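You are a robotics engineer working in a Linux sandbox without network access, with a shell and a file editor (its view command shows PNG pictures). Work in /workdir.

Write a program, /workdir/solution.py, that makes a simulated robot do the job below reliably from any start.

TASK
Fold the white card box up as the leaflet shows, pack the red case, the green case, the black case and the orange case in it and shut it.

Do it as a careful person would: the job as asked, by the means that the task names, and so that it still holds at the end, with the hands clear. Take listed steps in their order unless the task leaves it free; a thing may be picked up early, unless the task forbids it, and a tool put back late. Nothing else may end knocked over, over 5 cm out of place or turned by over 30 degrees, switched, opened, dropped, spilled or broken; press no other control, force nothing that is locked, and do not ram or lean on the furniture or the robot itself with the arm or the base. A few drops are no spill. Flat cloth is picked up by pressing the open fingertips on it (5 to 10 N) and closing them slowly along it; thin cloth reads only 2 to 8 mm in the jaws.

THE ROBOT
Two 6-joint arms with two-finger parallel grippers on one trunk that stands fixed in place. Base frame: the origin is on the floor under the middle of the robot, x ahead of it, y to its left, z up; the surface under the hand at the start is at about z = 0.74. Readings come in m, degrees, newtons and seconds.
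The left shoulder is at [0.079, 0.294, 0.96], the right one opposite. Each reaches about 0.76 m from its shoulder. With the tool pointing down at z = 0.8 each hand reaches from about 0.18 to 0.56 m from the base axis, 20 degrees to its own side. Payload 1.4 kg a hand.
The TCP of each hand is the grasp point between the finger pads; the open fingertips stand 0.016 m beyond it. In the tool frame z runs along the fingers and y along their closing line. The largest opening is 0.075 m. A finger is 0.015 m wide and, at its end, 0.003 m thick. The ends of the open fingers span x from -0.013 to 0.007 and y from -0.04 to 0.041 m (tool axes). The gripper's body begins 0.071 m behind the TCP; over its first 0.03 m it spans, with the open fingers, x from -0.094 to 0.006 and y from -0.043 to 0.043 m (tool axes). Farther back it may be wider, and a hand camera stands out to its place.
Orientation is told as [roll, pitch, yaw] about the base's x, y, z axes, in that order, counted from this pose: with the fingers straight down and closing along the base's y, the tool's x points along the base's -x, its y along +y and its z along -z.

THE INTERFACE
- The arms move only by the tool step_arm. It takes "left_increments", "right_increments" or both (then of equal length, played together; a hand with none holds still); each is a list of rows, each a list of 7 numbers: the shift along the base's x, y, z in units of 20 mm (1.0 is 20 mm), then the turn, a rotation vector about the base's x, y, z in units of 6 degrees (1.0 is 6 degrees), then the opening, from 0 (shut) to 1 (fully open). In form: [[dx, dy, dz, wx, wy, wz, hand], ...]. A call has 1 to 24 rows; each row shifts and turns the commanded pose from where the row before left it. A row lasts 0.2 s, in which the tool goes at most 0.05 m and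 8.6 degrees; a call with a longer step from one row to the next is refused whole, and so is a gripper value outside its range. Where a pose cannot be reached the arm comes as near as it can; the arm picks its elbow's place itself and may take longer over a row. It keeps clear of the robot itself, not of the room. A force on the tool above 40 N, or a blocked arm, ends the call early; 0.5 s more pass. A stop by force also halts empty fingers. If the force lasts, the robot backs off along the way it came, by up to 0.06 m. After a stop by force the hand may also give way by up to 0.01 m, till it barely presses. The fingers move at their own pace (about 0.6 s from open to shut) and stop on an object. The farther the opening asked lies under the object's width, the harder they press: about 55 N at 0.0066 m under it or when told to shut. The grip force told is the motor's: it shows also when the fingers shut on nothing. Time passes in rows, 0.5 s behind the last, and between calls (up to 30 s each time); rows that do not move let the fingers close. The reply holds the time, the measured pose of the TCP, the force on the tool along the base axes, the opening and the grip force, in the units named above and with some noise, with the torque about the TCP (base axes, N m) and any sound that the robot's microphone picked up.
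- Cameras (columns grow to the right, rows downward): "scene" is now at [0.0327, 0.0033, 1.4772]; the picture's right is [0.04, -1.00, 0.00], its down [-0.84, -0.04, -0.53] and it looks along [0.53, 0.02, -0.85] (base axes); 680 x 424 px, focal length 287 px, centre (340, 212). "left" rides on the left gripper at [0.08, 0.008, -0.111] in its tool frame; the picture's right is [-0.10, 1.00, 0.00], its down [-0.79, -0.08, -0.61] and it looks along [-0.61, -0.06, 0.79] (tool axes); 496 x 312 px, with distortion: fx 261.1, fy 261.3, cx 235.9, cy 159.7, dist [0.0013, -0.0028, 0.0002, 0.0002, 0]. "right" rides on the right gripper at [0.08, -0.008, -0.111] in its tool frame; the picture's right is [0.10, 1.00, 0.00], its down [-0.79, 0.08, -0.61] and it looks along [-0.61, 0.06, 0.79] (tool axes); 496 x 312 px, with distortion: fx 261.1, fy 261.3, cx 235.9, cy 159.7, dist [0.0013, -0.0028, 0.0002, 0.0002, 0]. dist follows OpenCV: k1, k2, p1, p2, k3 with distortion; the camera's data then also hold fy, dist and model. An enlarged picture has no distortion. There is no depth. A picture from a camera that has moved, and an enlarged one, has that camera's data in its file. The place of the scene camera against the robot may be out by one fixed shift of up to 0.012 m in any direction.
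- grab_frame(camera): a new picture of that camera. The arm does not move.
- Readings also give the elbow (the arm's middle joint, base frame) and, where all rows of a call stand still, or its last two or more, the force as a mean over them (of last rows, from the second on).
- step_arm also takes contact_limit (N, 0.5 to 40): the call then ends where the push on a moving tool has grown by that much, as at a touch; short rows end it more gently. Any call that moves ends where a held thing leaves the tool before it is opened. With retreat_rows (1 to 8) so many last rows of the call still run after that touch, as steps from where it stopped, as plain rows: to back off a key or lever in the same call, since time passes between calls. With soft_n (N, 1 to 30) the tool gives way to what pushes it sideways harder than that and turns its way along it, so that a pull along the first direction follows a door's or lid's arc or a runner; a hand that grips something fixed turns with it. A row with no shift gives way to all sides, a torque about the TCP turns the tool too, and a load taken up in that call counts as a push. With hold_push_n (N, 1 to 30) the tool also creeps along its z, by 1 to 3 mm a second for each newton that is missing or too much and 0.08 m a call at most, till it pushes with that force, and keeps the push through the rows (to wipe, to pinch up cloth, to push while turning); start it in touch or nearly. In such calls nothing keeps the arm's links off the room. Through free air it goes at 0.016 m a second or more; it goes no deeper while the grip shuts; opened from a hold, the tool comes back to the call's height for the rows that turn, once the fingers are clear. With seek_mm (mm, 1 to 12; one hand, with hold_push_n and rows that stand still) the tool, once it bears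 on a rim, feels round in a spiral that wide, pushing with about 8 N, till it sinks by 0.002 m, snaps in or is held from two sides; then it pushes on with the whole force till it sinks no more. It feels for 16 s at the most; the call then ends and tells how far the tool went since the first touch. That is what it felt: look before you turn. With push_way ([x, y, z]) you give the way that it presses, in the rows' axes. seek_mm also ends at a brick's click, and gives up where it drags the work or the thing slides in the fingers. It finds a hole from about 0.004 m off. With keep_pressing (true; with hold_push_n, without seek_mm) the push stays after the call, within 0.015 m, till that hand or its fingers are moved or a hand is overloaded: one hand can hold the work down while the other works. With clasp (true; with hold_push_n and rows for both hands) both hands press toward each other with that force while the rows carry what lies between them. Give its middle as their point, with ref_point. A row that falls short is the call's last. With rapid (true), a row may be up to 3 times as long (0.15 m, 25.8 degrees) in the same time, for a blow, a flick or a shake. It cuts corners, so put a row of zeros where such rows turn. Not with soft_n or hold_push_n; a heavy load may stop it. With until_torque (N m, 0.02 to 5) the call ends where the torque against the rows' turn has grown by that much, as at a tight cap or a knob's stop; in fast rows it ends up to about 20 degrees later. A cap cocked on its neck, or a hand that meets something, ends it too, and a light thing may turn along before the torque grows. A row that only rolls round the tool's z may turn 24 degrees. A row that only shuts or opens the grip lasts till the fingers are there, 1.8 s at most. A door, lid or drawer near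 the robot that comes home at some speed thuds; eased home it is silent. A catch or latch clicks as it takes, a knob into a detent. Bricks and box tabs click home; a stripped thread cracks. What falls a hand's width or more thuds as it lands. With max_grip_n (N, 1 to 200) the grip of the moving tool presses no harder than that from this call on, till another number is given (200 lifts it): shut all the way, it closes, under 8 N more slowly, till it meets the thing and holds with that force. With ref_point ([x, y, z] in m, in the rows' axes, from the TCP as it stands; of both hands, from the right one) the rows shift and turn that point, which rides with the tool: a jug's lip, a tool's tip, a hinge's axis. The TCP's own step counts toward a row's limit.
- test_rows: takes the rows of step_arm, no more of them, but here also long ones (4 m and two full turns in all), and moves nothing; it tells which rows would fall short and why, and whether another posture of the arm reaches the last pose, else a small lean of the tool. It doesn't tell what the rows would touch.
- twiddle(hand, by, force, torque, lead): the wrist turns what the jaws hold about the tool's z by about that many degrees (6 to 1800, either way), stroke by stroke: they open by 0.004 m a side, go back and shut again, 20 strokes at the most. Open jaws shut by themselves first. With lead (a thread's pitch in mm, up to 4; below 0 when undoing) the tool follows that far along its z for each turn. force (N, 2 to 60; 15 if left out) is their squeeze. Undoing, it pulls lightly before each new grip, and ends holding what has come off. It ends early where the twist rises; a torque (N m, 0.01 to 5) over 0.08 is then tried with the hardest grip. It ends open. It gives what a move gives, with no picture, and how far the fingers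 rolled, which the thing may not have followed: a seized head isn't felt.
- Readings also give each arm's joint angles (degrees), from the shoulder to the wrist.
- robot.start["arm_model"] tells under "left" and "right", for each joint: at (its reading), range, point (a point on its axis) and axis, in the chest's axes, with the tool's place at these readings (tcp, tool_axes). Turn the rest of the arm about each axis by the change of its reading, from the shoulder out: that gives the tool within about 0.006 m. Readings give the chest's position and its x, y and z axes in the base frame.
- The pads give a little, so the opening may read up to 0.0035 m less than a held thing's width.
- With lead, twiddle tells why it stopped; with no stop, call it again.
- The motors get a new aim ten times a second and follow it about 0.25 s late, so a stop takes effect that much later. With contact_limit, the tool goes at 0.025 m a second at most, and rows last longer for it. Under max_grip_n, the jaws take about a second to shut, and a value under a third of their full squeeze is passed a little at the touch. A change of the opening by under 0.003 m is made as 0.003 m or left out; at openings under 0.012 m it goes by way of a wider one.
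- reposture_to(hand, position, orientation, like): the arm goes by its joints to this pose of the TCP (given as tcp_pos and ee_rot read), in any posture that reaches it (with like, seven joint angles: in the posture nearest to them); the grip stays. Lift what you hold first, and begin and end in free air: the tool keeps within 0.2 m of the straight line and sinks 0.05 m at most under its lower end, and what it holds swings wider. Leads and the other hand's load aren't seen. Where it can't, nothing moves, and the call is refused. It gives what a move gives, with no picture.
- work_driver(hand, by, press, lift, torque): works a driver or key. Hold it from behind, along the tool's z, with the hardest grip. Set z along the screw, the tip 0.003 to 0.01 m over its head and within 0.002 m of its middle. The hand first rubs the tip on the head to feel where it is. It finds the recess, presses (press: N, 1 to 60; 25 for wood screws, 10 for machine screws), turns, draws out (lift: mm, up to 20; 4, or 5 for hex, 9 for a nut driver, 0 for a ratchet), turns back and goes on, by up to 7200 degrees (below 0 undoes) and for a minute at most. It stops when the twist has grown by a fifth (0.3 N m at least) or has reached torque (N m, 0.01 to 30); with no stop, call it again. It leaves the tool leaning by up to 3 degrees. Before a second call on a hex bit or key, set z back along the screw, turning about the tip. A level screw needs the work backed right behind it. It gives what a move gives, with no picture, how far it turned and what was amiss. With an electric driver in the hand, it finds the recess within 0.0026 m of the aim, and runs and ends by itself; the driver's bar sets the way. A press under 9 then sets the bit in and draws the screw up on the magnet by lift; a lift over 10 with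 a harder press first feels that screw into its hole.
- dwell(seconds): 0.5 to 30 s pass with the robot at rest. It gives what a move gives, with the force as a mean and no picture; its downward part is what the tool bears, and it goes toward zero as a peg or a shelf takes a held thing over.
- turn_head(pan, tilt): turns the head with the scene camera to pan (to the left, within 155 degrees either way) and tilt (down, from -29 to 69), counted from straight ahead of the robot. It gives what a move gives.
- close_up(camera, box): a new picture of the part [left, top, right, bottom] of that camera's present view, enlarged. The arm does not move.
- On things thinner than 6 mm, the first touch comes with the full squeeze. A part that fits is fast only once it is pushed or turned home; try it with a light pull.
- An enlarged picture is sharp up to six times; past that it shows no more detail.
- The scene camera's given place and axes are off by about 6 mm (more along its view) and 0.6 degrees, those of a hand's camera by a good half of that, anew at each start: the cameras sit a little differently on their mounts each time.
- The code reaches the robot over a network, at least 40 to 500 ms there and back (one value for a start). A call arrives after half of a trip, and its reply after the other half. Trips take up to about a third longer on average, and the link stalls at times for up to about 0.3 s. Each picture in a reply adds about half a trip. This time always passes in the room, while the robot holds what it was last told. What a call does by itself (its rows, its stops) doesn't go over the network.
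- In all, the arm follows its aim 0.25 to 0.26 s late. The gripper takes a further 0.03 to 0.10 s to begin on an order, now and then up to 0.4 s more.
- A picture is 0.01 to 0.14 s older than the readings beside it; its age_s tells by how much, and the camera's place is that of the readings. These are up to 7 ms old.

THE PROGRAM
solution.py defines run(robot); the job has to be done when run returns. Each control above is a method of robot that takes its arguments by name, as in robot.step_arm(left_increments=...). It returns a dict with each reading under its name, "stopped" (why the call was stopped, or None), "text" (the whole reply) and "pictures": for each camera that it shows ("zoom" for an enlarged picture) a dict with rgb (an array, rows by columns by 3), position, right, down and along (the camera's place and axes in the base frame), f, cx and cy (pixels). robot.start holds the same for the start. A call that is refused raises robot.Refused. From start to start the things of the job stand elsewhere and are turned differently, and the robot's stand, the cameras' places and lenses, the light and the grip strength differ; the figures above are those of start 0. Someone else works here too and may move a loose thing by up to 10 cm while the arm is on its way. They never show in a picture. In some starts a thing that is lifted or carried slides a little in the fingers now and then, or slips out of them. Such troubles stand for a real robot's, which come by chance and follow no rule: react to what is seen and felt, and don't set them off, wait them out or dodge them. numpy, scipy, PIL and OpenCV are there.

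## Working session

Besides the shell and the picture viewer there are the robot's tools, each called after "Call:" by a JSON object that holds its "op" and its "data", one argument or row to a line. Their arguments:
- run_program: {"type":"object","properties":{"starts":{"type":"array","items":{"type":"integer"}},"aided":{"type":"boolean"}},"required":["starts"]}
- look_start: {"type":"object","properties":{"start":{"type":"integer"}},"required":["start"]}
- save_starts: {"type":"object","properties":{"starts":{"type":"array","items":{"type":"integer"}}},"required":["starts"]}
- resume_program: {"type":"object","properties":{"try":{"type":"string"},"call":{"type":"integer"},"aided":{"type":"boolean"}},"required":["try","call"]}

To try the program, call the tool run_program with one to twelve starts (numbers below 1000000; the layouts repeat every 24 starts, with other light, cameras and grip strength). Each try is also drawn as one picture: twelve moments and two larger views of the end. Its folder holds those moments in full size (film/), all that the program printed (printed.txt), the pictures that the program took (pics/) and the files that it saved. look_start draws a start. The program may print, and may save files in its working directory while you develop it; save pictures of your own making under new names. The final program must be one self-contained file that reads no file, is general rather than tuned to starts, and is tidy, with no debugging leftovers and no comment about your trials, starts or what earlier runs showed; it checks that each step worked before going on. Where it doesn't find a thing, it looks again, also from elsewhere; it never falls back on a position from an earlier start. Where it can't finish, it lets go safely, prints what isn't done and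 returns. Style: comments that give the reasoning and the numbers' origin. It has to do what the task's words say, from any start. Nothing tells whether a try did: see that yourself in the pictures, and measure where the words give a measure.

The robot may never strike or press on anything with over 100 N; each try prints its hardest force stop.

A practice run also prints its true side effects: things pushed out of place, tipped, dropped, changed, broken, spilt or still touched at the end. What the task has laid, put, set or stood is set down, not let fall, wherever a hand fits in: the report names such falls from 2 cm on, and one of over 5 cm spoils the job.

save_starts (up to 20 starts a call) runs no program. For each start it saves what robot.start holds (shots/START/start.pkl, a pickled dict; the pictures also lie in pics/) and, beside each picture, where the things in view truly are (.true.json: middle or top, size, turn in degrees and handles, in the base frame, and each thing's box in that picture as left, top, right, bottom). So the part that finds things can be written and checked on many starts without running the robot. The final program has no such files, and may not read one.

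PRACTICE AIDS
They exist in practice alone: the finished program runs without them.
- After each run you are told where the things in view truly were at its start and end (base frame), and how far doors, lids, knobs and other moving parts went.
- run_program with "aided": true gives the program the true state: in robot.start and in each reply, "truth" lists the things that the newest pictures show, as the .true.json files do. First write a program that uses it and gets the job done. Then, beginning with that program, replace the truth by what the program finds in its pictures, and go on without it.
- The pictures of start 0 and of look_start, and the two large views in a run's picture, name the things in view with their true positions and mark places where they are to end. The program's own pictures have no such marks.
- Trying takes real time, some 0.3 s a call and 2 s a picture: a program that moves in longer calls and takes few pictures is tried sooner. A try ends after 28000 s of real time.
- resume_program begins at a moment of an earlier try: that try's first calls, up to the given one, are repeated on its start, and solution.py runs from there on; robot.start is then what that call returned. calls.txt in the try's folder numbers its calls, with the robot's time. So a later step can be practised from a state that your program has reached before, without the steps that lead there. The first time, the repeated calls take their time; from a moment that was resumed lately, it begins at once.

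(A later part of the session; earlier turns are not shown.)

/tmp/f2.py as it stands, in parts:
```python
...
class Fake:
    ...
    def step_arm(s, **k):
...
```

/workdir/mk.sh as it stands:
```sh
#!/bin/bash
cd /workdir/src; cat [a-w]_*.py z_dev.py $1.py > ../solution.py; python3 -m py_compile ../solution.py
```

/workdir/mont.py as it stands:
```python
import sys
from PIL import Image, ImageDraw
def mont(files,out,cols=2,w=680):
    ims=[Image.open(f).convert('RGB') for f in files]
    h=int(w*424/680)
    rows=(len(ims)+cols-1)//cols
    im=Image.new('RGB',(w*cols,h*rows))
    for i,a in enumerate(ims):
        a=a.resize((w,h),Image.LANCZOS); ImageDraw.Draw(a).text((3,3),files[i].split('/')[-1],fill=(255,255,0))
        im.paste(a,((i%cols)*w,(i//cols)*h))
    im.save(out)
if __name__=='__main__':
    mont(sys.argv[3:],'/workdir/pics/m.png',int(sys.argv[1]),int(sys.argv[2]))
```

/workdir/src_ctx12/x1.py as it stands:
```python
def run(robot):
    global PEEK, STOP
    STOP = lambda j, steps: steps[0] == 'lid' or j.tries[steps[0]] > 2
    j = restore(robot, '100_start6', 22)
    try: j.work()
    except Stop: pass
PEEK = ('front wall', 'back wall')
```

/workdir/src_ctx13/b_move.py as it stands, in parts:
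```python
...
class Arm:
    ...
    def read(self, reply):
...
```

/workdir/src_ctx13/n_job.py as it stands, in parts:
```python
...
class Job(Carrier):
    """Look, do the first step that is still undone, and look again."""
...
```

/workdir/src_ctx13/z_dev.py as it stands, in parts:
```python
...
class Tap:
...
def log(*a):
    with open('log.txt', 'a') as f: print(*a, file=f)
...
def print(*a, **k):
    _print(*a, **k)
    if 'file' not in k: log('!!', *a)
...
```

```bash
cd /workdir && python3 mont.py 3 520 runs/113_start1/q01.png runs/113_start1/q02.png runs/113_start1/q03.png runs/113_start1/q04.png runs/113_start1/q05.png runs/113_start1/q06.png; awk '/^P23 /,/^P25 /' runs/113_start1/log.txt | cut -c1-220
```

```text
P23 call 867 t 1594 cpu 58: ['orange'] 0
    share 1.0
    fit orange  (0.3267, -0.2845, 45.6) 0.09
   seen orange [-3.3  0.5]
    share 1.0
    fit orange  (0.3271, -0.2851, 45.7) 0.1
   seen orange [ 0.4 -0.6]
    share 1.0
    fit orange  (0.3268, -0.2857, 45.9) 0.09
   seen orange [-0.3 -0.7]
   came [-1.  2. -3.] [ 0.12 -1.29  3.21 -2.03 -0.26 -0.  ] droop [ 0.09 -0.22  0.24 -0.01 -0.2   0.12]
   in hand -2.9 height 2.8 pitch 0 miss [-0. -1. -1.]
!! Trying again: the right hand can't reach [0.46 0.   0.8 ]
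STOP stopped in row 9 (right hand): the force on the tool changed by as much as was asked; the commanded pose now lies on the row's line, as far along as t
   near [(9, 16, 268), (9, 17, 272), (0, 16, 279)] [array([367., 186., 189.]), array([-24., -28.,   8.])]
   realigned left [ 0. -0. -1.] [ 0.25 -0.13  0.3  -0.14  0.24  0.05]
   realigned right [ 0. -1. -1.] [ 0.27 -0.2   0.29 -0.13 -0.13  0.33]
 s25 (0.4295, 0.0213, 86.5) [-0.5  0.3 -0.5] [0. 0.] fw=90 wt=90 iw=90 flap=52/55 ls=90 lfe=90 lbe=91 lw=98 rs=90 rfe=90 rbe=92 rw=96
    share 0.84
    fit black  (0.3925, 0.0039, -4.3) 0.22
    fit orange  (0.4572, -0.0081, 5.2) 0.05
P24 call 897 t 1648 cpu 60: ['orange'] 1
    share 0.76
    fit orange  (0.4555, 0.0101, 4.1) 0.41
   seen orange [0. 0.]
    share 0.52
    fit orange  (0.4547, 0.0196, 3.6) 0.59
   seen orange [0. 0.]
    share 0.35
    fit orange  (0.4543, 0.0214, 3.3) 0.75
   seen orange [0. 0.]
   came [ 3.  1. -0.] [ 0.04  0.57 -1.    0.2   0.31  0.25] droop [ 0.17 -0.13  0.34 -0.23 -0.14  0.12]
   in hand 2.2 height 5.2 pitch -15 miss [ 0. -1.  2.]
   down miss [ 1. -3. -0.] [-0.12  0.39 -0.7   0.65  0.5  -0.12] [-0.29  1.    1.   -1.    0.78 -0.3 ] [-0.6 -1.2  3.1]
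 s26 (0.4295, 0.0213, 86.5) [-0.5  0.3 -0.5] [0. 0.] fw=90 wt=90 iw=90 flap=52 ls=90 lfe=90 lbe=91 lw=98 rs=90 rfe=90 rbe=92 rw=96
    share 0.82
    fit black  (0.3924, 0.0039, -4.3) 0.22
P25 call 921 t 1692 cpu 61: ['lid'] 0
```

View /workdir/pics/m.png

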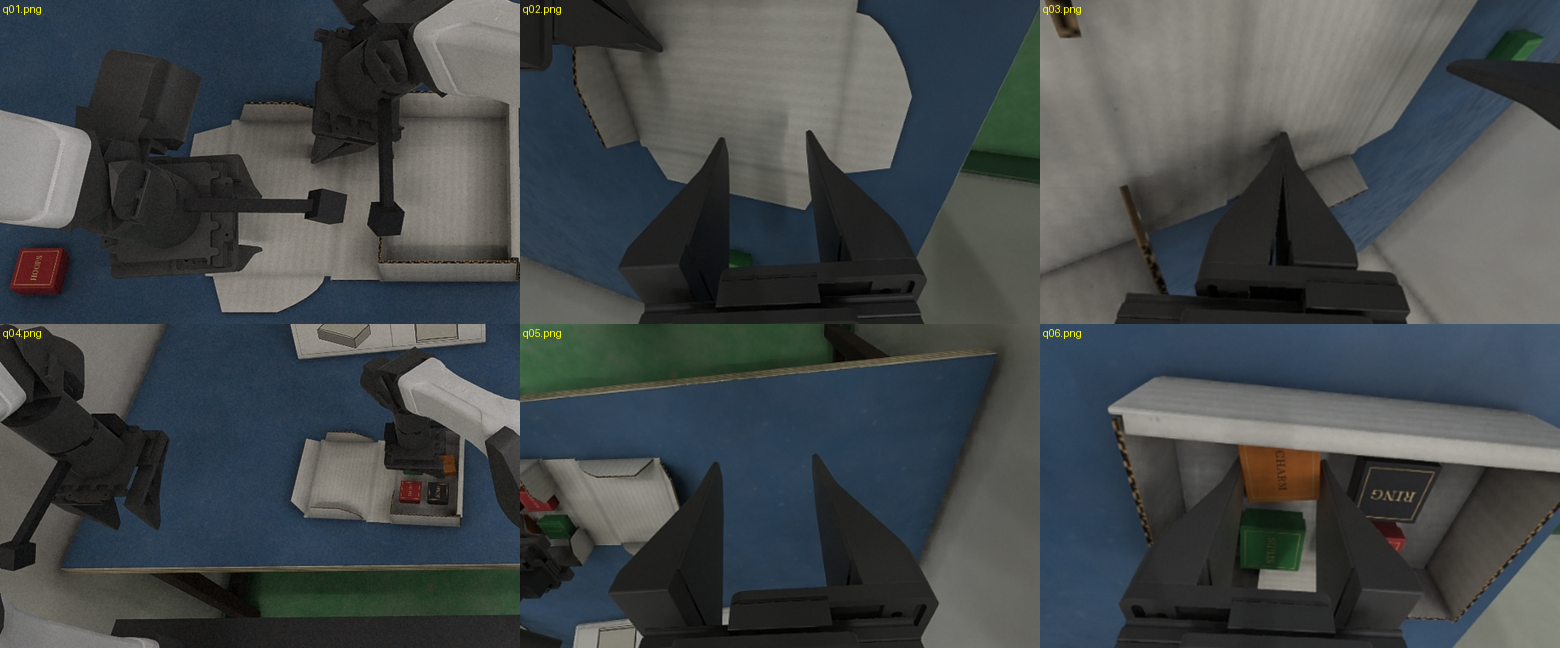

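```bash
cd /workdir && cat dev/t_pry.py | head -40; python3 dev/t_pry.py 113 | grep -E ' (lw|rw) ' | cut -c1-200; sed -n '565,575p' runs/113_start1/calls.txt | cut -c1-300
```

```text
import glob,re,sys,collections
res=collections.defaultdict(list)
for f in sorted(g for p in sys.argv[1:] for g in glob.glob(f'/workdir/runs/{p}_*/log.txt')):
    for blk in re.split(r'(?m)^P\d+ ',open(f).read())[1:]:
        m=re.search(r"plan \S+ (\w+) \{'flip': (-?\d), 'lean': (-?\d+)\}",blk)
        rows=re.findall(r"(?m)^     (\w+) [lr] \[\s*(-?\d+)\.\s+(-?\d+)\.\].*push \[\s*(-?[\d.]+)",blk)
        rows=[r for r in rows if float(r[3])<-10]
        if not m or not rows or rows[0][0] not in ('ls','rs','lw','rw','flap'): continue
        z=[int(r[2]) for r in rows if int(r[1])>20]; slip=any(int(r[1])<15 for r in rows)
        res[(rows[0][0],m[1][0],m[2],m[3])].append(('*' if slip else '')+f"{z[-1] if z else 0}/{len(z)}")
for k in sorted(res): print(*k,':',*res[k])
565 1054.7 s step_arm
566 1056.6 s step_arm
567 1057.7 s step_arm
568 1059.3 s step_arm
569 1061.3 s step_arm
570 1061.9 s test_rows
571 1066.6 s step_arm
572 1071.1 s step_arm
573 1075.4 s step_arm
574 1076.5 s reposture_to
575 1077.7 s reposture_to
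```

```bash
cd /workdir && python3 dev/t_pry.py 110 113 | cut -c1-260; python3 - <<'E'
import glob,re
for f in sorted(glob.glob('/workdir/runs/11[03]_*/log.txt')):
    t=open(f).read()
    parts=re.split(r'(?m)^(?=P\d+ )',t)
    for a,blk in zip(parts,parts[1:]):
        if "['left wing']" not in blk.split('\n')[0]: continue
        box=re.findall(r"(?m)^ s\d+ (\(.*?\))",a)[-1]
        m=re.search(r"plan \S+ (\w+) \{'flip': (-?\d), 'lean': (-?\d+)\}",blk)
        rows=re.findall(r"(?m)^     lw [lr] \[\s*(-?\d+)\.\s+(-?\d+)\.\] miss \[\s*(-?\d+)\.\s+(-?\d+)\.\s+(-?\d+)\.\].*push \[\s*(-?[\d.]+)\s+(-?[\d.]+)",blk)
        rows=[r for r in rows if float(r[5])<-10]
        after=re.findall(r"(?m)^ s\d+ (\(.*?\)).* lw=(\S+)",blk)
        if rows: print(f.split('/')[-2],box,m and m.groups(),len(rows),'first',rows[0][:5],'last',rows[-1],after[:1])
E
```

```text
flap l 1 0 : 18/11 16/14 16/11 15/11 16/15 16/14 15/14 25/13 *0/0 16/12 15/11 19/14 16/9 18/13 16/13 16/13 17/12 17/10 15/11 17/12
ls l -1 0 : 19/20
ls l 1 0 : 21/17 24/15 20/15 20/13 19/16 19/14 24/15 19/14 20/9 21/15 27/19 19/16
ls l 1 12 : 21/17 19/15
ls r -1 0 : 19/18 18/17 19/19 *0/0
ls r -1 24 : 19/19
lw l -1 12 : 15/15
lw l -1 24 : 11/26
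lw l 1 0 : 13/21 15/19 11/24 13/21 14/17 17/22 10/30 10/21 9/25 *10/28 16/18 14/20 14/18 *10/26 15/15 15/20 15/18 *6/1 11/21 16/20
lw r 1 24 : *10/18 10/21 1/4 *10/19 1/2 8/19 8/19 3/12 *11/22 12/21
rs l 1 0 : 19/19 22/17 22/16 21/16
rs r -1 0 : 19/14 21/17 22/16 19/15 22/19 21/16 23/19 18/15 20/16 23/16 18/14 20/17 19/14 18/15 19/17
rw l -1 0 : 19/14 19/13 16/13 15/14 14/12 15/10 18/13 15/14 18/11 18/12 15/20 16/16 15/9 17/13 15/12 18/14 16/11 15/17
rw l 1 12 : 17/12
110_start11 (0.3771, 0.0200, 89.7) ('right', '1', '24') 19 first ('35', '1', '1', '6', '-3') last ('-77', '47', '-107', '6', '40', '-13.5', '3.5') [('(0.3773, 0.0200, 89.7)', '4')]
110_start11 (0.3773, 0.0200, 89.7) ('right', '1', '24') 21 first ('35', '1', '1', '5', '-3') last ('33', '10', '1', '8', '-3', '-13.5', '5.3') [('(0.3775, 0.0201, 89.5)', '97/94')]
110_start12 (0.3967, 0.0191, 89.1) ('right', '1', '24') 4 first ('33', '1', '-1', '10', '-2') last ('33', '1', '-1', '10', '-4', '-13.5', '3.') [('(0.4238, 0.0150, 85.9)', '5/0')]
110_start12 (0.4238, 0.0150, 85.9) ('left', '1', '0') 21 first ('38', '2', '4', '-4', '-1') last ('31', '13', '-0', '-5', '-2', '-13.3', '1.8') [('(0.4250, 0.0130, 83.7)', '95')]
110_start13 (0.3803, -0.0113, 101.9) ('left', '-1', '12') 15 first ('41', '2', '7', '-4', '-2') last ('38', '15', '7', '-3', '-1', '-13.3', '1.4') [('(0.3805, -0.0114, 101.8)', '93')]
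110_start14 (0.3595, 0.0242, 91.7) ('right', '1', '24') 20 first ('34', '0', '-0', '7', '-4') last ('-58', '37', '-89', '6', '28', '-13.5', '3.3') [('(0.3595, 0.0243, 91.7)', '5')]
110_start14 (0.3595, 0.0243, 91.7) ('left', '-1', '24') 26 first ('38', '2', '4', '-9', '-2') last ('33', '11', '1', '-10', '-2', '-13.5', '4.5') [('(0.3625, 0.0236, 91.5)', '92')]
110_start15 (0.4178, 0.0288, 89.4) ('left', '1', '0') 19 first ('39', '1', '5', '-6', '-2') last ('32', '15', '0', '-7', '1', '-13.4', '2.5') [('(0.4204, 0.0279, 87.9)', '96')]
110_start2 (0.4412, 0.0238, 91.0) ('left', '1', '0') 24 first ('41', '1', '7', '-7', '-3') last ('38', '11', '6', '-8', '-2', '-13.5', '5.') [('(0.4419, 0.0236, 90.1)', '45')]
110_start4 (0.4208, 0.0234, 90.5) ('right', '1', '24') 2 first ('33', '1', '-1', '9', '-3') last ('33', '1', '-1', '9', '-4', '-13.5', '1.8') [('(0.4394, 0.0215, 86.7)', '5/0')]
110_start4 (0.4394, 0.0215, 86.7) ('left', '1', '0') 21 first ('37', '2', '2', '-7', '-2') last ('34', '13', '2', '-7', '-0', '-13.5', '3.4') [('(0.4406, 0.0205, 85.4)', '6')]
110_start4 (0.4406, 0.0205, 85.4) ('left', '1', '0') 17 first ('39', '2', '5', '-9', '-1') last ('35', '14', '4', '-8', '-1', '-13.3', '1.2') [('(0.4410, 0.0198, 84.7)', '94')]
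110_start5 (0.3792, 0.0174, 89.1) ('right', '1', '24') 19 first ('35', '1', '0', '7', '-3') last ('33', '8', '0', '7', '-3', '-13.6', '5.2') [('(0.3804, 0.0175, 88.8)', '3/0')]
110_start5 (0.3804, 0.0175, 88.8) ('right', '1', '24') 19 first ('34', '1', '0', '8', '-2') last ('33', '8', '0', '9', '-3', '-13.6', '5.5') [('(0.3820, 0.0178, 88.6)', '3/0')]
110_start5 (0.3820, 0.0178, 88.6) ('right', '1', '24') 12 first ('34', '2', '-0', '6', '-2') last ('34', '3', '-0', '7', '-4', '-13.6', '5.3') [('(0.4234, 0.0072, 81.2)', '58/1')]
110_start5 (0.4385, 0.0043, 77.6) ('left', '1', '0') 22 first ('40', '1', '6', '-2', '-3') last ('32', '17', '1', '-2', '1', '-13.3', '2.3') [('(0.4401, 0.0029, 76.3)', '95')]
110_start8 (0.3711, 0.0176, 89.6) ('right', '1', '24') 23 first ('32', '2', '-2', '11', '-2') last ('-66', '43', '-96', '1', '34', '-13.4', '3.9') [('(0.3711, 0.0180, 89.5)', '3/0')]
110_start8 (0.3711, 0.0180, 89.5) ('right', '1', '24') 21 first ('31', '3', '-3', '10', '-1') last ('29', '12', '-3', '11', '-2', '-13.4', '3.8') [('(0.3712, 0.0182, 89.6)', '46')]
113_start0 (0.3764, 0.0283, 91.6) ('left', '1', '0') 30 first ('39', '1', '4', '-11', '-2') last ('34', '10', '1', '-11', '-2', '-13.6', '4.2') [('(0.3800, 0.0276, 90.7)', '48')]
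113_start1 (0.4214, 0.0267, 90.3) ('left', '1', '0') 21 first ('38', '1', '3', '-10', '-2') last ('35', '10', '3', '-11', '-1', '-13.6', '2.5') [('(0.4228, 0.0256, 89.4)', '2')]
113_start1 (0.4228, 0.0256, 89.4) ('left', '1', '0') 25 first ('40', '1', '6', '-9', '-3') last ('34', '9', '2', '-11', '-3', '-13.6', '4.7') [('(0.4256, 0.0250, 88.6)', '3/1')]
113_start1 (0.4256, 0.0250, 88.6) ('left', '1', '0') 29 first ('38', '1', '4', '-10', '-3') last ('-76', '63', '-100', '9', '52', '-11.9', '4.5') [('(0.4298, 0.0230, 86.6)', '40')]
113_start10 (0.4370, 0.0207, 77.7) ('left', '1', '0') 18 first ('39', '2', '5', '-0', '-2') last ('33', '16', '2', '-1', '0', '-13.3', '1.8') [('(0.4379, 0.0195, 76.1)', '94')]
113_start13 (0.3675, 0.0233, 89.5) ('left', '1', '0') 20 first ('44', '1', '10', '-1', '-3') last ('36', '14', '5', '-3', '-1', '-13.3', '3.3') [('(0.3701, 0.0231, 88.1)', '93')]
113_start15 (0.4200, 0.0252, 90.1) ('left', '1', '0') 18 first ('38', '2', '4', '-9', '-1') last ('32', '14', '1', '-10', '-1', '-13.3', '1.4') [('(0.4216, 0.0246, 88.6)', '49')]
113_start2 (0.4583, 0.0251, 88.0) ('left', '1', '0') 27 first ('45', '1', '11', '-10', '-3') last ('-97', '76', '-122', '5', '70', '-12.3', '4.6') [('(0.4591, 0.0245, 86.3)', '7')]
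113_start2 (0.4591, 0.0245, 86.3) ('left', '1', '0') 15 first ('44', '1', '10', '-8', '-2') last ('38', '15', '7', '-10', '-1', '-13.3', '0.8') [('(0.4593, 0.0241, 85.8)', '93')]
113_start3 (0.3761, 0.0185, 89.8) ('left', '1', '0') 20 first ('39', '1', '5', '-4', '-2') last ('33', '15', '2', '-6', '-0', '-13.3', '1.') [('(0.3775, 0.0176, 88.3)', '95')]
113_start6 (0.3669, 0.0196, 89.9) ('left', '1', '0') 18 first ('39', '1', '5', '-5', '-3') last ('34', '15', '2', '-7', '-1', '-13.3', '2.2') [('(0.3684, 0.0189, 89.0)', '19')]
113_start6 (0.3684, 0.0189, 89.0) ('left', '1', '0') 2 first ('26', '6', '-8', '-3', '4') last ('4', '6', '-29', '-7', '6', '-13.4', '1.4') [('(0.3657, 0.0208, 86.9)', '45')]
113_start7 (0.3779, 0.0168, 89.7) ('left', '1', '0') 21 first ('38', '2', '4', '-8', '-1') last ('33', '11', '1', '-9', '-2', '-13.5', '3.5') [('(0.3804, 0.0163, 88.6)', '95')]
113_start9 (0.4408, 0.0214, 77.7) ('left', '1', '0') 20 first ('40', '2', '6', '-1', '-2') last ('34', '16', '3', '-1', '0', '-13.3', '2.7') [('(0.4415, 0.0198, 76.2)', '94')]
```

```bash
cd /workdir && sed -n '550,566p' runs/113_start1/calls.txt | cut -c1-300; cat src/x1.py src/x3.py; awk '/^P16 /,/^P17 /' runs/113_start2/log.txt | tail -12 | cut -c1-200;  awk '/^P19 /,/^P21 /' runs/113_start6/log.txt | grep -v '^         lw' | tail -22 | cut -c1-200
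```

```text
550 1037.0 s step_arm
551 1038.3 s step_arm
552 1039.4 s step_arm
553 1040.5 s step_arm
554 1041.7 s step_arm
555 1042.8 s step_arm
556 1044.0 s step_arm
557 1045.2 s step_arm
558 1046.5 s step_arm
559 1047.6 s step_arm
560 1049.3 s step_arm
561 1049.8 s close_up
562 1050.6 s grab_frame
563 1051.3 s grab_frame
564 1052.7 s step_arm
565 1054.7 s step_arm
566 1056.6 s step_arm
def run(robot):
    global PEEK, STOP
    STOP = lambda j, steps: steps[0] == 'red' or j.tries[steps[0]] > 2
    j = restore(robot, '110_start13', 13)
    try: j.work()
    except Stop: pass
PEEK = ('front wall', 'back wall')
def run(robot):
    r = Tap(robot); j = Job(r); L, Rt = j.arm['left'], j.arm['right']
    def st(tag):
        d = r.dwell(seconds=0.6)
        for a in j.arm.values(): a.read(d)
        log(tag, 'R force', Rt.force, Rt.told[0].round(4).tolist(), 'L', L.force, L.told[0].round(4).tolist())
    j.travel({'right': Way((0.27, -0.16, 0.80), DOWN, 0), 'left': Way((0.33, 0.42, 0.78), DOWN, 0)})
    j.move({'right': [Way((0.27, -0.16, 0.742)), Way((0.27, -0.16, 0.74), push=(0, 0, -22))]}, step=0.005); st('pressed')
    j.adrift.add('left'); j.realign(); st('left repostured')
    d = r.step_arm(left_increments=[[0, 0, 2, 0, 0, 0, 0]] * 12); log(d['stopped'], d['text'][:300]); st('left out of reach')
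    j.adrift.add('left'); j.realign(); st('left repostured')
    d = r.step_arm(left_increments=[[0, 0, -.4, 0, 0, 0, 0]] * 14, contact_limit=6); log(d['stopped'], d['text'][:300]); st('left contact')
    r.step_arm(right_increments=[[0, 0, 1, 0, 0, 0, 0]] * 5); st('right up 100')
P16 call 559 t 829 cpu 44: ['left wing'] 0
  plan 0.0136 right {'flip': 1, 'lean': 24}
  check 0.0
STOP right hand out of reach, approached as far as the arm can: row 3 (row 3: the arm would meet the other arm; short by 0.016 m and 2.0 degrees)
   near [(5, 8, 65), (11, 16, 69), (10, 16, 71)] [array([163., -29.,   2.]), array([166.,  96.,  12.])]
!! Trying again: a move was cut short: right hand out of reach, approached as far as the arm can: row 3 (row 3: the arm would meet the other arm; short by 0.016 m and 2.0 degrees)
   realigned left [-1.  2.  1.] [ 0.91  0.03 -0.14  0.24  0.13  0.91]
   realigned right [-1.  2. -1.] [-0.07 -0.03 -0.19 -0.14 -0.12 -0.04]
 s18 (0.4583, 0.0251, 88.0) [ 2.3 -0.9  0. ] [0.   0.01] fw=90 wt=90 iw=90 ls=90 lfe=90 lbe=88 lw=4/1 rs=90 rfe=90 rbe=87 rw=98
P17 call 585 t 880 cpu 46: ['left wing'] 1
     lw l [36.  8.] miss [ 3. -7. -2.] sh 0.0 -1.1 push [-13.6   1.8] gap 46.2
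     lw l [36.  9.] miss [ 3. -6. -2.] sh 0.0 -1.1 push [-13.6   1.7] gap 46.2
     lw l [35.  9.] miss [ 3. -6. -3.] sh 0.0 -1.1 push [-13.5   1.5] gap 46.1
     lw l [35. 10.] miss [ 3. -7. -3.] sh 0.0 -1.1 push [-13.5   2. ] gap 46.2
     lw l [35. 10.] miss [ 3. -7. -3.] sh 0.0 -1.1 push [-13.5   2.3] gap 46.2
     lw l [35. 10.] miss [ 3. -7. -3.] sh 0.0 -1.1 push [-13.5   2.6] gap 46.2
     lw l [35. 12.] miss [ 3. -7. -1.] sh 0.0 -1.1 push [-13.5   3. ] gap 46.2
     lw l [34. 15.] miss [ 2. -7. -1.] sh 0.0 -1.1 push [-13.3   2.2] gap 46.1
     lw l [-12.  33.] miss [-30.   6.  11.] sh -0.9 -1.1 push [-3.3  0.4] gap 45.0
 s21 (0.3684, 0.0189, 89.0) [ 0.4  1.9 -0. ] [0. 0.] fw=90 wt=90 iw=90 ls=90 lfe=90 lbe=91 lw=19 rs=90 rfe=90 rbe=90 rw=93
P20 call 609 t 998 cpu 61: ['left wing'] 1
  plan 0.0253 left {'flip': 1, 'lean': 0}
  check 0.0
     lw l [26.  6.] miss [-8. -3.  4.] sh 0.0 -1.2 push [-13.4   1.4] gap 45.8
     lw l [4. 6.] miss [-29.  -7.   6.] sh 0.0 -1.4 push [-13.4   1.4] gap 45.8
!! Trying again: the finger slipped off the left wing
STOP stopped in row 1 (left hand): the force on the tool changed by as much as was asked; the commanded pose now lies on the row's line, as far along as th
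   near [(2, 2, 20), (3, 2, 59), (2, 3, 64)] [array([181.,  83.,   6.]), array([147., -39.,  15.])]
   realigned left [-0. -1.  3.] [-0.26  0.7   0.07 -0.53 -0.18 -0.18]
   realigned right [-7.  1.  2.] [ 0.23  0.17  0.1  -0.72  0.59  0.18]
 s22 (0.3657, 0.0208, 86.9) [ 0.7  1.8 -0.1] [0. 0.] fw=90 wt=90 iw=90 ls=90 lfe=90 lbe=91 lw=45 rs=90 rfe=90 rbe=90 rw=93
P21 call 646 t 1065 cpu 63: ['left wing'] 2
```

```bash
cd /workdir && cat > src/x2.py <<'E'
def run(robot):
    print(robot.start['text'][:900])
    r = Tap(robot); j = Job(r)
    for rows in ([[0,0,0,0,0,0,.6]]*3, [[0,0,-.02,0,0,0,.6]]*3, [[-.1,0,-.05,0,0,0,.6]]*3):
        d = r.step_arm(left_increments=rows); print(d['stopped'], d['left_wrist_force'], d['left_torque'], d['left_joint angles'])
E
./mk.sh x2; cat src/m_carry.py
```

```text
# ---------------------------------------------------------------- moving the box and the cases

# Places for the cases in the box frame: clear of the flap, which comes down behind the front wall.
SLOTS = list(product((0.029, -0.02), (0.03, -0.03)))


def riding(frame, grip, lift=0.0, gap=None):
    """The waypoint of a grip that is given in a frame."""
    return Way(frame(grip.p) + [0, 0, lift], frame.R @ grip.R, grip.gap if gap is None else gap, grip.push)


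def footprint(angles):
    """Points on the edges of the box's panels and within them, in the box frame."""
    return np.vstack([folded(name, np.vstack([points, (points + points.mean(0)) / 2]), angles) for name, points in EDGES.items()])


def distances(places, points):
    """How far each place is from the nearest of the points, seen from above."""
    return KDTree(points[:, :2]).query(np.atleast_2d(places)[:, :2])[0] if len(points) else np.ones(len(np.atleast_2d(places)))


class Carrier(Closer):
    """Slides the box to where the hands can work on it, and carries the cases."""

    def clearance(self, place):
        """How far the box would be from other things and from the robot's plate, and its floor from tipping off the table."""
        points = place(extent(self.angles))
        return min(self.around.clearance(points).min(), points[:, 0].min() - 0.15, place.x - self.around.front - 0.03)

    def box_grips(self):
        """Grips (cost, wall, waypoint in the box frame): 22 mm deep on a standing side, or else
        with the open fingertips pressed on the floor, where they hold better than the table does."""
        standing = [name for name in SIDES if self.angles[name] > 55]
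        for name, upright, yaw, pitch in product(standing, (False, True), (0, 180), (0, 15, -15, -30)):
            s, lean = np.sign(PANELS[name][1][1]), 0 if upright else 90 - self.angles[name]
            point = (0, s * (0.0865 + 0.02 * np.sin(rad(lean))), 0.021)
            yield 1e-4 * abs(pitch) + 0.002 * upright, name, Way(point, rot_x(rad(-s * lean)) @ from_angles(0, pitch, yaw), 0.045)
        for yaw, pitch in product(range(0, 360, 45), (0, -20)) if not standing else ():
            yield 1e-4 * abs(pitch), "floor", tool_at(np.array([0, 0, CARD]), from_angles(0, pitch, yaw), 0.07, push=(0, 0, -12))

    def plan_carry(self, target):
        """Hand, grip and places on the way to target; only a part of the way, if no grip lasts for all of it."""
        least, options = min(0.01, self.clearance(self.box) - 0.003), []
        grips = [(min(self.room(h, [riding(self.box, grip.moved(-back * grip.R[:, 2])) for back in (0, 0.03)], self.obstacles([wall])), 0.012), cost, h, grip)
                 for cost, wall, grip in self.box_grips() for h in HANDS]
        for lead in (1, 2, 0.5):
            path = [self.box.toward(target, t ** (1 / lead), t ** lead) for t in np.linspace(0, 1, 13)]
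            if min(map(self.clearance, path)) > least:
                for margin, cost, hand, grip in grips:
                    count = 0
                    while count < len(path) and (left := min(margin, self.room(hand, [riding(path[count], grip)], self.around.points))) > 0:
                        margin, count = left, count + 1
                    options.append((count - 5.5 + margin - cost - 0.001 * (lead != 1), hand, grip, path[:count]))
        return best_of(options)

    def carry(self, hand, grip, path):
        self.fly({hand: riding(self.box, grip.moved(-0.03 * grip.R[:, 2]))})
        self.settle([hand])
        self.check_box()
        self.move({hand: riding(self.box, grip).moved(0, 0, 0)}, step=0.008)
        if grip.push.any():
            self.move({hand: [riding(place, grip) for place in path]}, step=0.006, spin=2.0)
            self.let_go(hand)
        else:
            self.move({hand: Way(gap=0.0)}, rest=4, max_grip_n=20)
            if self.arm[hand].gap < 0.001:
                raise Trouble("the fingers missed the side wall")
            ways = [riding(place, grip, 0.004, 0.0) for place in path] + [riding(path[-1], grip, 0, 0.0)]
            self.move({hand: ways}, step=0.01, spin=3.0, carrying=True)
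            self.move({hand: Way(gap=grip.gap)}, rest=2)
        self.note_box(path[-1])

    def note_box(self, place):
        """The box has a new place, and the packed cases have gone along with it."""
        for name in filter(self.packed, SHARES):
            case = self.cases[name]
            self.cases[name] = Case(*place(self.box.local(case.origin))[:2], case.yaw + place.yaw - self.box.yaw, CARD, case.standing)
        self.box = place

    def in_box(self, case):
        return (abs(self.box.local(case.origin)[:2]) < PANELS["floor"][3][:, :2].max(0)).all()

    def packed(self, name):
        """Is the case in the box, clear of the flap's way?"""
        if name not in self.cases:
            return False
        u, v, _ = self.box.local(self.cases[name].corners).T
        return u.min() > -0.047 and u.max() < 0.061 and abs(v).max() < 0.076

    def unpacked(self):
        """The cases still to be packed, with any that lies so near to an earlier one that it may lean on it."""
        done = []
        for name in filter(self.packed, SHARES):
            if all(np.linalg.norm(self.cases[name].origin - self.cases[earlier].origin) > 0.041 for earlier in done):
                done.append(name)
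        return [name for name in SHARES if name not in done]

    def case_points(self, leave):
        return np.vstack([NOTHING] + [case.rim() for name, case in self.cases.items() if name != leave])

    def plan_case(self, name, places, yaws):
        """Hand, grip and last waypoint that bring a case to one of the places (cost, point), turned to one of the yaws."""
        points, grips, options = np.vstack([self.obstacles(), self.case_points(name)]), [], []
        # The fingers turn a case square to themselves, so they may stand askew by 20 degrees.
        for hand, quarter, skew, pitch in product(HANDS, range(0, 360, 90), (0, 20, -20), (0, -15, -30, -42, 15)):
            grip = Way((0, 0, 0.007), from_angles(0, pitch, quarter + skew), 0.07 if skew else 0.06)
            way = riding(self.cases[name], grip)
            # The hand's camera may find the case some millimetres farther off.
            margin = min(self.room(hand, [way, way.moved(0, 0, 0.02)], points), self.room(hand, [way.moved(0.01, -0.005 * SIDE[hand], 0.02)]), 0.01)
            if margin > 0:
                grips.append((margin - 1e-4 * abs(pitch) - 2e-4 * abs(skew), hand, pitch, grip))
        for hand, pitch in {grip[1:3] for grip in grips}:
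            score, _, _, grip = max((g for g in grips if g[1:3] == (hand, pitch)), key=lambda g: g[0])
            for (cost, point), yaw in product(places, yaws):
                end = Way(point + grip.p, from_angles(0, pitch, yaw), 0.05)
                margin = min(self.room(hand, [end, end.moved(0, 0, 0.04)], points), 0.008)
                if margin > 0:
                    spin = np.linalg.norm(turn_vector(end.R @ riding(self.cases[name], grip).R.T))
                    options.append((1 + score + margin - cost - 0.001 * spin, hand, grip, end))
        return best_of(options)

    def watch(self, hand, name, case, within, share):
        """A fresh sight of a case that a hand is closing in on."""
        seen = see_again(self.look(hand), name, case, share) or fit_case(self.look_at(case.corners, 8), name, case)
        log('   seen', name, seen and ((seen.origin - case.origin)[:2] * 1000).round(1))  #dev
        if seen is None or abs(wrap(seen.yaw - case.yaw)) > 0.25 or np.linalg.norm(seen.origin - case.origin) > within:
            raise Moved(f"the {name} case has been moved")
        return seen

    def pick(self, name, hand, grip):
        """Close in on a case by sight and grip it."""
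        share = -1 if self.in_box(self.cases[name]) else 0.3   # from close by, a wall may hide all of it
        case = self.cases.pop(name)
        self.fly({hand: self.drawn_in(hand, riding(case, grip, 0.06))})
        case = self.watch(hand, name, case, 0.015, max(share, 0.1))
        self.move({hand: riding(case, grip, 0.02)})
        self.settle([hand])
        case = self.watch(hand, name, case, 0.008, share)
        self.move({hand: riding(case, grip)}, step=0.008)
        self.watch(hand, name, case, 0.008, share)
        self.move({hand: Way(gap=0.0)}, rest=4, max_grip_n=20)
        if not (CASE_HEIGHT if case.standing else CASE) - 0.006 < self.arm[hand].gap < CASE + 0.004:
            raise Trouble(f"the fingers missed the {name} case")
        return case

    def move_case(self, name, hand, grip, end):
        """Carry a case no higher than it takes to clear what lies on the way."""
        arm, case = self.arm[hand], self.pick(name, hand, grip)
        height = arm.pose()[0][2] - case.origin[2]      # of the fingers' end above the case's underside
        yaw = np.arctan2(end.R[1, 1], end.R[0, 1]) + np.pi / 2 * (arm.gap > 0.03)
        start, points = arm.goal, np.vstack([self.obstacles(), self.case_points(name)])
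        ways = dense([Way(w.p, w.R, 0.0) for w in [start] + self.swing(hand, start, end)], 0.015)
        for way in ways:
            near = points[np.linalg.norm(points[:, :2] - way.p[:2], axis=1) < 0.055]
            way.p[2] = near[:, 2].max(initial=TABLE + 0.005) + 0.012 + height
        self.move({hand: [self.drawn_in(hand, way) for way in ways]}, step=0.018, carrying=True)
        log('   came', (arm.miss() * 1000).round(), deg(arm.q - arm.q_aim), 'droop', deg(arm.droop))  #dev
        self.settle([hand])

        # The case may sit off the fingers' middle, or have slid there: the hand makes up for that.
        along = np.cross(end.R[:, 1], [0, 0, 1])
        off = 0 if case.standing else off_middle(self.look(hand), name, arm.pose()[0] + [0, 0, CASE_HEIGHT - height], along)
        log('   in hand', round(off * 1000, 1), 'height', round(height * 1000, 1), 'pitch', round(deg(np.arcsin(end.R[2, 0]))), 'miss', (arm.miss() * 1000).round())  #dev
        down = Way(end.p - off * along + [0, 0, height - grip.p[2]])
        self.move({hand: [arm.goal.moved(-off * along), down, Way(push=(0, 0, -2))]}, step=0.006, carrying=True)
        log('   down miss', (arm.miss() * 1000).round(), deg(arm.q - arm.q_aim), arm.way, arm.force)  #dev
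        self.move({hand: Way(gap=end.gap)}, rest=2)
        self.move({hand: arm.goal.moved(0, 0, 0.04)})
        self.cases[name] = Case(*end.p[:2], yaw, end.p[2] - grip.p[2] - TABLE, case.standing)

    def pack(self, name):
        others = np.array([case.origin for other_name, case in self.cases.items() if other_name != name]).reshape(-1, 3)
        points = [self.box(u, v, CARD) for u, v in SLOTS]
        free = [(0.01 * np.linalg.norm(p - self.cases[name].origin), p) for p in points if distances(p, others)[0] > 0.036]
        try:
            plan = self.plan_case(name, free, deg(self.box.yaw) + np.array([0, 180]))
        except Trouble:
            self.set_aside(name, NOTHING, NOTHING)
        else:
            self.move_case(name, *plan)

    def set_aside(self, name, busy, later):
        """Put a case down within easy reach, clear of the busy points and if possible of those needed later."""
        grid = np.array(list(product(np.arange(self.around.front + 0.04, 0.66, 0.015), np.arange(-0.45, 0.45, 0.015), [TABLE])))
        busy = np.vstack([busy, self.box(footprint(self.angles))])
        clear = np.min([self.around.clearance(grid), distances(grid, busy) - 0.015, distances(grid, self.case_points(name))], axis=0)
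        reach = np.hypot(grid[:, 0] - 0.06, abs(grid[:, 1]) - 0.3)
        cost = (0.05 * np.linalg.norm(grid - self.cases[name].origin, axis=1) + 0.4 * np.maximum(abs(reach - 0.36) - 0.1, 0)
                - 0.6 * np.minimum(clear, 0.06) - 0.5 * np.minimum(distances(grid, later), 0.065))
        order = [i for i in np.argsort(cost) if clear[i] > 0.04]
        for first in range(0, min(len(order), 240), 24):
            try:
                plan = self.plan_case(name, [(cost[i], grid[i]) for i in order[first:first + 24:3]], range(0, 360, 45))
            except Trouble:
                continue
            log('  aside', name, plan[0], plan[2].p)  #dev
            return self.move_case(name, *plan)
        self.draw_near(name)

    def draw_near(self, name):
        """A case that can't be gripped where it lies is raked nearer, with the shut fingers laid over its far edge."""
        case, options = self.cases.pop(name), []
        points = np.vstack([self.obstacles(), self.case_points(name)])
        taken = np.vstack([points, self.box(footprint(self.angles))])
        for hand, pitch, roll, veer, over in product(HANDS, (25, 45, 52, 58), (0, 60, -60, 90, -90, 105, -105), (0, 35, -35, 70, -70), (0.012, 0.006, -0.01)):
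            facing = rot_z(np.arctan2(case.y - 0.3 * SIDE[hand], case.x - 0.06))
            R, pull = facing @ from_angles(0, -pitch, 0) @ rot_z(rad(roll)), facing @ rot_z(rad(veer)) @ [-1, 0, 0]
            edge = case.corners[:4].mean(0) - pull * CASE / 2 / abs(pull @ case.R).max()
            way = tool_at(edge - over * pull - [0, 0, max(over, 0) / 2], R, push=(0, 0, -3))
            ways = [way.moved(0, 0, 0.03), way, Way(way.p + 0.07 * pull, R, 0.0, way.push + 1.5 * pull)]
            track = case.origin + np.outer([0.035, 0.07], pull)
            margin = min(self.room(hand, ways, points), distances(track, taken).min() - 0.03, self.on_table(track[1]) - 0.02, 0.003)
            options.append((margin * np.cos(rad(veer)) ** 2 * (1 + 60 * over - (pitch + abs(roll) / 3) / 400), hand, ways))
        hand, ways = self.reach(options)
        log('  draw', hand, ways[1].p, ways[1].R[:, 2], ways[1].R[:, 0], (ways[1].p - case.origin) * 1000, self.arm[hand].miss() * 1000); self.move({hand: ways[1]}, step=0.005); log(self.arm[hand].miss() * 1000); snap(self, hand)  #dev
        self.move({hand: ways[1:]}, step=0.004)
        self.move({hand: [Way(), self.drawn_in(hand, ways[2].toward(ways[0], 0.25).moved(0, 0, 0.015))]}, step=0.006)
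```

Call:
{"op": "resume_program", "data": {
  "try": "113_start1",
  "call": 559,
  "aided": true
}}

```text
start 1: the program crashed; ended at 1048 s after 0 calls; force stops 0; side effects: order box lid is still touched; order box left dust is still touched; picture: runs/114_start1/film.png
truly, at the start (base frame, m): white card box middle [0.43, 0.041, 0.741], turned -80.0 degrees; red case middle [0.338, 0.214, 0.749], turned 14.0 degrees; white card box inside top [0.432, 0.041, 0.743], turned -80.0 degrees; green case middle [0.409, 0.305, 0.749], turned -96.0 degrees; black case middle [0.335, -0.193, 0.749], turned -61.0 degrees; orange case middle [0.5, -0.164, 0.749], turned 130.0 degrees; white card box left front ear middle [0.327, 0.132, 0.741], turned to -0.0 degrees (shut 90.0, open 0.0); white card box left side middle [0.411, 0.147, 0.741], turned to 0.0 degrees (shut 90.0, open 0.0); white card box left back ear middle [0.492, 0.162, 0.741], turned to 0.0 degrees (shut 90.0, open 0.0); white card box front wall middle [0.348, 0.026, 0.741], turned to -0.0 degrees (shut 90.0, open 0.0); white card box wall top middle [0.324, 0.021, 0.741], turned to -0.0 degrees (shut 90.0, open 0.0); white card box inner wall middle [0.3, 0.017, 0.741], turned to 0.0 degrees (shut 90.0, open 0.0); white card box right front ear middle [0.366, -0.081, 0.741], turned to -0.0 degrees (shut 90.0, open 0.0); white card box back wall middle [0.512, 0.056, 0.741], turned to -0.0 degrees (shut 90.0, open 0.0); white card box left lid wing middle [0.574, 0.167, 0.741], turned to 0.0 degrees (shut 90.0, open 0.0); white card box right side middle [0.45, -0.066, 0.741], turned to 0.0 degrees (shut 90.0, open 0.0)
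truly, at the end (base frame, m): white card box middle [0.423, 0.026, 0.742], turned -1.0 degrees; red case middle [0.346, 0.388, 0.749], turned 0.0 degrees; white card box inside top [0.423, 0.027, 0.743], turned -1.0 degrees; green case middle [0.434, 0.386, 0.749], turned -90.0 degrees; orange case middle [0.328, -0.284, 0.749], turned 136.0 degrees; white card box left lid wing middle [0.328, 0.191, 0.745], turned to 14.4 degrees (shut 90.0, open 0.0); white card box lid middle [0.425, 0.187, 0.741], turned to 0.1 degrees (shut 90.0, open 0.0); white card box back wall middle [0.424, 0.109, 0.741], turned to -0.1 degrees (shut 90.0, open 0.0); white card box right lid wing middle [0.506, 0.189, 0.757], turned to 93.9 degrees (shut 90.0, open 0.0); white card box right back ear middle [0.487, 0.082, 0.763], turned to 91.7 degrees (shut 90.0, open 0.0); white card box lid flap middle [0.426, 0.26, 0.742], turned to 0.4 degrees (shut 90.0, open 0.0); white card box left back ear middle [0.361, 0.084, 0.764], turned to 90.8 degrees (shut 90.0, open 0.0); white card box right side middle [0.51, 0.025, 0.763], turned to 88.6 degrees (shut 90.0, open 0.0); white card box left side middle [0.336, 0.027, 0.763], turned to 88.6 degrees (shut 90.0, open 0.0); white card box inner wall middle [0.423, -0.029, 0.764], turned to 98.1 degrees (shut 90.0, open 0.0); white card box right front ear middle [0.483, -0.034, 0.764], turned to 89.5 degrees (shut 90.0, open 0.0)
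truly, parts that move: white card box left front ear turns from 90 (shut) to 0 (open) degrees: -0 at the start, -0.3 to 139.2 on the way, 89.5 at the end; white card box left side turns from 90 (shut) to 0 (open) degrees: 0 at the start, 0 to 134.3 on the way, 88.6 at the end; white card box left back ear turns from 90 (shut) to 0 (open) degrees: 0 at the start, -0.3 to 172 on the way, 90.8 at the end; white card box front wall turns from 90 (shut) to 0 (open) degrees: -0 at the start, -0 to 90.9 on the way, 89.4 at the end; white card box wall top turns from 90 (shut) to 0 (open) degrees: -0 at the start, -0 to 97.9 on the way, 80.8 at the end; white card box inner wall turns from 90 (shut) to 0 (open) degrees: 0 at the start, 0 to 108.2 on the way, 98.1 at the end; white card box right front ear turns from 90 (shut) to 0 (open) degrees: -0 at the start, -0 to 138.1 on the way, 89.5 at the end; white card box back wall turns from 90 (shut) to 0 (open) degrees: -0 at the start, -0.4 to 0.6 on the way, -0.1 at the end
time: 1047.6
left_tcp_pos: [0.3345, 0.2001, 0.7758]
left_ee_rot: [-15.1, -3.4, 88.4]
left_wrist_force: [-14.0, 2.1, -1.4]
left_torque: [0.03, 0.23, -0.12]
left_opening: 0.045
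left_grip_force: 7.0
left_joint angles: [15.4, 12.8, 0.0, 146.1, 7.1, 96.7, 102.6]
left_elbow: [0.1359, 0.2788, 1.217]
right_tcp_pos: [0.4543, 0.1451, 0.7525]
right_ee_rot: [34.8, -10.0, -1.0]
right_wrist_force: [1.4, 0.1, 21.7]
right_torque: [0.22, 0.05, 0.0]
right_opening: 0.0
right_grip_force: 40.7
right_joint angles: [40.3, 69.9, 0.0, 55.5, 23.7, 70.5, 43.6]
right_elbow: [0.2639, -0.127, 1.051]
left joints allow a turn about the tool's z of: [230.0, -10.0]
chest position: [-0.0005, -0.0001, 0.9602]
chest axes: [[1.0, 0.0, 0.0006], [0.0, 1.0, 0.0001], [-0.0006, -0.0001, 1.0]]
head pan, tilt: [0.1, 59.9]
Traceback (most recent call last):
  File "solution.py", line 2434, in run
    r = Tap(robot); j = Job(r)
                        ~~~^^^
  File "solution.py", line 2078, in __init__
    super().__init__(robot)
    ~~~~~~~~~~~~~~~~^^^^^^^
  File "solution.py", line 1096, in __init__
    super().__init__(robot)
    ~~~~~~~~~~~~~~~~^^^^^^^
  File "solution.py", line 937, in __init__
    view, (p, R) = View(robot.start["pictures"][h]), self.arm[h].told
                        ~~~~~~~~~~~~~~~~~~~~~~~^^^
KeyError: 'left'
```

```bash
cd /workdir && cat > src/x2.py <<'E'
def run(robot):
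    r = robot
    for rows in ([[0,0,0,0,0,0,.6]]*3, [[0,0,-.02,0,0,0,.6]]*3, [[-.1,0,-.05,0,0,0,.6]]*3, [[-.5,0,-.2,0,0.3,0,.6]]*3):
        d = r.step_arm(left_increments=rows); print(d['stopped'], d['left_wrist_force'], d['left_tcp_pos'], d['left_joint angles'])
E
./mk.sh x2; sed -n 1,127p src/a_kin.py
```

```text
import re
from collections import Counter, namedtuple
from contextlib import suppress
from copy import copy
from itertools import product

import cv2
import numpy as np
from scipy import ndimage as ndi
from scipy.optimize import least_squares
from scipy.spatial import KDTree
from scipy.spatial.transform import Rotation

rad, deg = np.radians, np.degrees
HANDS = ("left", "right")
SIDE = {"left": 1, "right": -1}
TABLE = 0.74


class Trouble(Exception):
    """A step that could not be done."""


class Moved(Trouble):
    """A thing is no longer where it was seen."""


# ---------------------------------------------------------------- geometry

def rot_x(a):
    c, s = np.cos(a), np.sin(a)
    return np.array([[1, 0, 0], [0, c, -s], [0, s, c]])


def rot_y(a):
    c, s = np.cos(a), np.sin(a)
    return np.array([[c, 0, s], [0, 1, 0], [-s, 0, c]])


def rot_z(a):
    c, s = np.cos(a), np.sin(a)
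    return np.array([[c, -s, 0], [s, c, 0], [0, 0, 1]])


def turn(vector):
    return cv2.Rodrigues(np.asarray(vector, float))[0]


def turn_vector(R):
    return Rotation.from_matrix(R).as_rotvec()


def unit(v):
    return np.asarray(v, float) / np.linalg.norm(v)


def wrap(a, period=2 * np.pi):
    return (a + period / 2) % period - period / 2


DOWN = np.diag([-1.0, 1.0, -1.0])


def from_angles(roll, pitch, yaw):
    """Tool axes for an orientation as the readings give it."""
    return rot_z(rad(yaw)) @ rot_y(rad(pitch)) @ rot_x(rad(roll)) @ DOWN


# ---------------------------------------------------------------- the arms
# Link lengths and joint ranges are those of robot.start["arm_model"], without its idle third
# joint. Poses in this program are those of the middle of the fingers' end, not of the TCP.

LOW = rad([-148, -88, 2, -88, 2, -118])
HIGH = rad([173, 118, 175, 88, 178, 118])
LEVEL = np.array([[0.0, 0, 1], [0, 1, 0], [-1, 0, 0]])   # tool axes of the straight wrist
TIP = np.array([0.001, 0, 0.016])                        # the fingers' end, from the TCP
WRIST = np.array([0.045, 0, 0.1823])                     # the fingers' end, from the wrist
GAP = 0.075


def chain(hand, q):
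    """Points and axes of the six joints, then place and axes of the fingers' end."""
    s = SIDE[hand]
    R1 = rot_z(-s * q[0])
    R2 = R1 @ rot_y(q[1])
    R3 = R2 @ rot_y(q[2] - np.pi / 2)
    R4 = R3 @ rot_y(q[3])
    R5 = R4 @ rot_z(s * (q[4] - np.pi / 2))
    R = R5 @ rot_x(-s * q[5]) @ LEVEL
    points = np.cumsum([[0.06, 0.3 * s, 0.96], R1 @ [0.02, 0, 0], R2 @ [0, 0, 0.264],
                        R3 @ [0.245, 0, 0.06], R4 @ [0.074, 0, 0], [0, 0, 0]], axis=0)
    axes = np.array([[0, 0, -s], R1[:, 1], R1[:, 1], R1[:, 1], s * R4[:, 2], -s * R5[:, 0]])
    return points, axes, points[5] + R @ WRIST, R


def forward(hand, q):
    return chain(hand, q)[2:]


def inverse(hand, p, R):
    """Joint angles with the elbow up, or None where the arm is too short."""
    s = SIDE[hand]
    w = p - R @ WRIST - [0.06, 0.3 * s, 0.96]
    swing = np.arctan2(w[1], w[0])
    M = rot_z(-swing) @ R @ LEVEL.T
    pitch = np.arctan2(-M[2, 0], M[0, 0])
    out, up = np.hypot(w[0], w[1]) - 0.02 - 0.074 * np.cos(pitch), w[2] + 0.074 * np.sin(pitch)
    upper, fore = 0.264, np.hypot(0.245, 0.06)
    c = (out ** 2 + up ** 2 - upper ** 2 - fore ** 2) / (2 * upper * fore)
    if abs(c) > 1:
        return None
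    bend = np.arccos(c)
    shoulder = np.arctan2(out, up) - np.arctan2(fore * np.sin(bend), upper + fore * c)
    elbow = bend + np.arctan2(0.06, 0.245)
    return np.array([-s * swing, shoulder, elbow, pitch - shoulder - elbow + np.pi / 2,
                     np.pi / 2 + s * np.arcsin(np.clip(M[1, 0], -1, 1)),
                     -s * np.arctan2(-M[1, 2], M[1, 1])])


def sag(hand, q):
    """The two wrist hinges give 0.8 degrees per N m under the gripper's weight."""
    points, axes, _, R = chain(hand, q)
    out = np.zeros(6)
    for j in (3, 4):
        lever = 1.05 * (points[5] - points[j]) + 0.7 * 0.07 * R[:, 2]
        out[j] = rad(0.8) * axes[j] @ np.cross(lever, [0, 0, -9.81])
    return out
```

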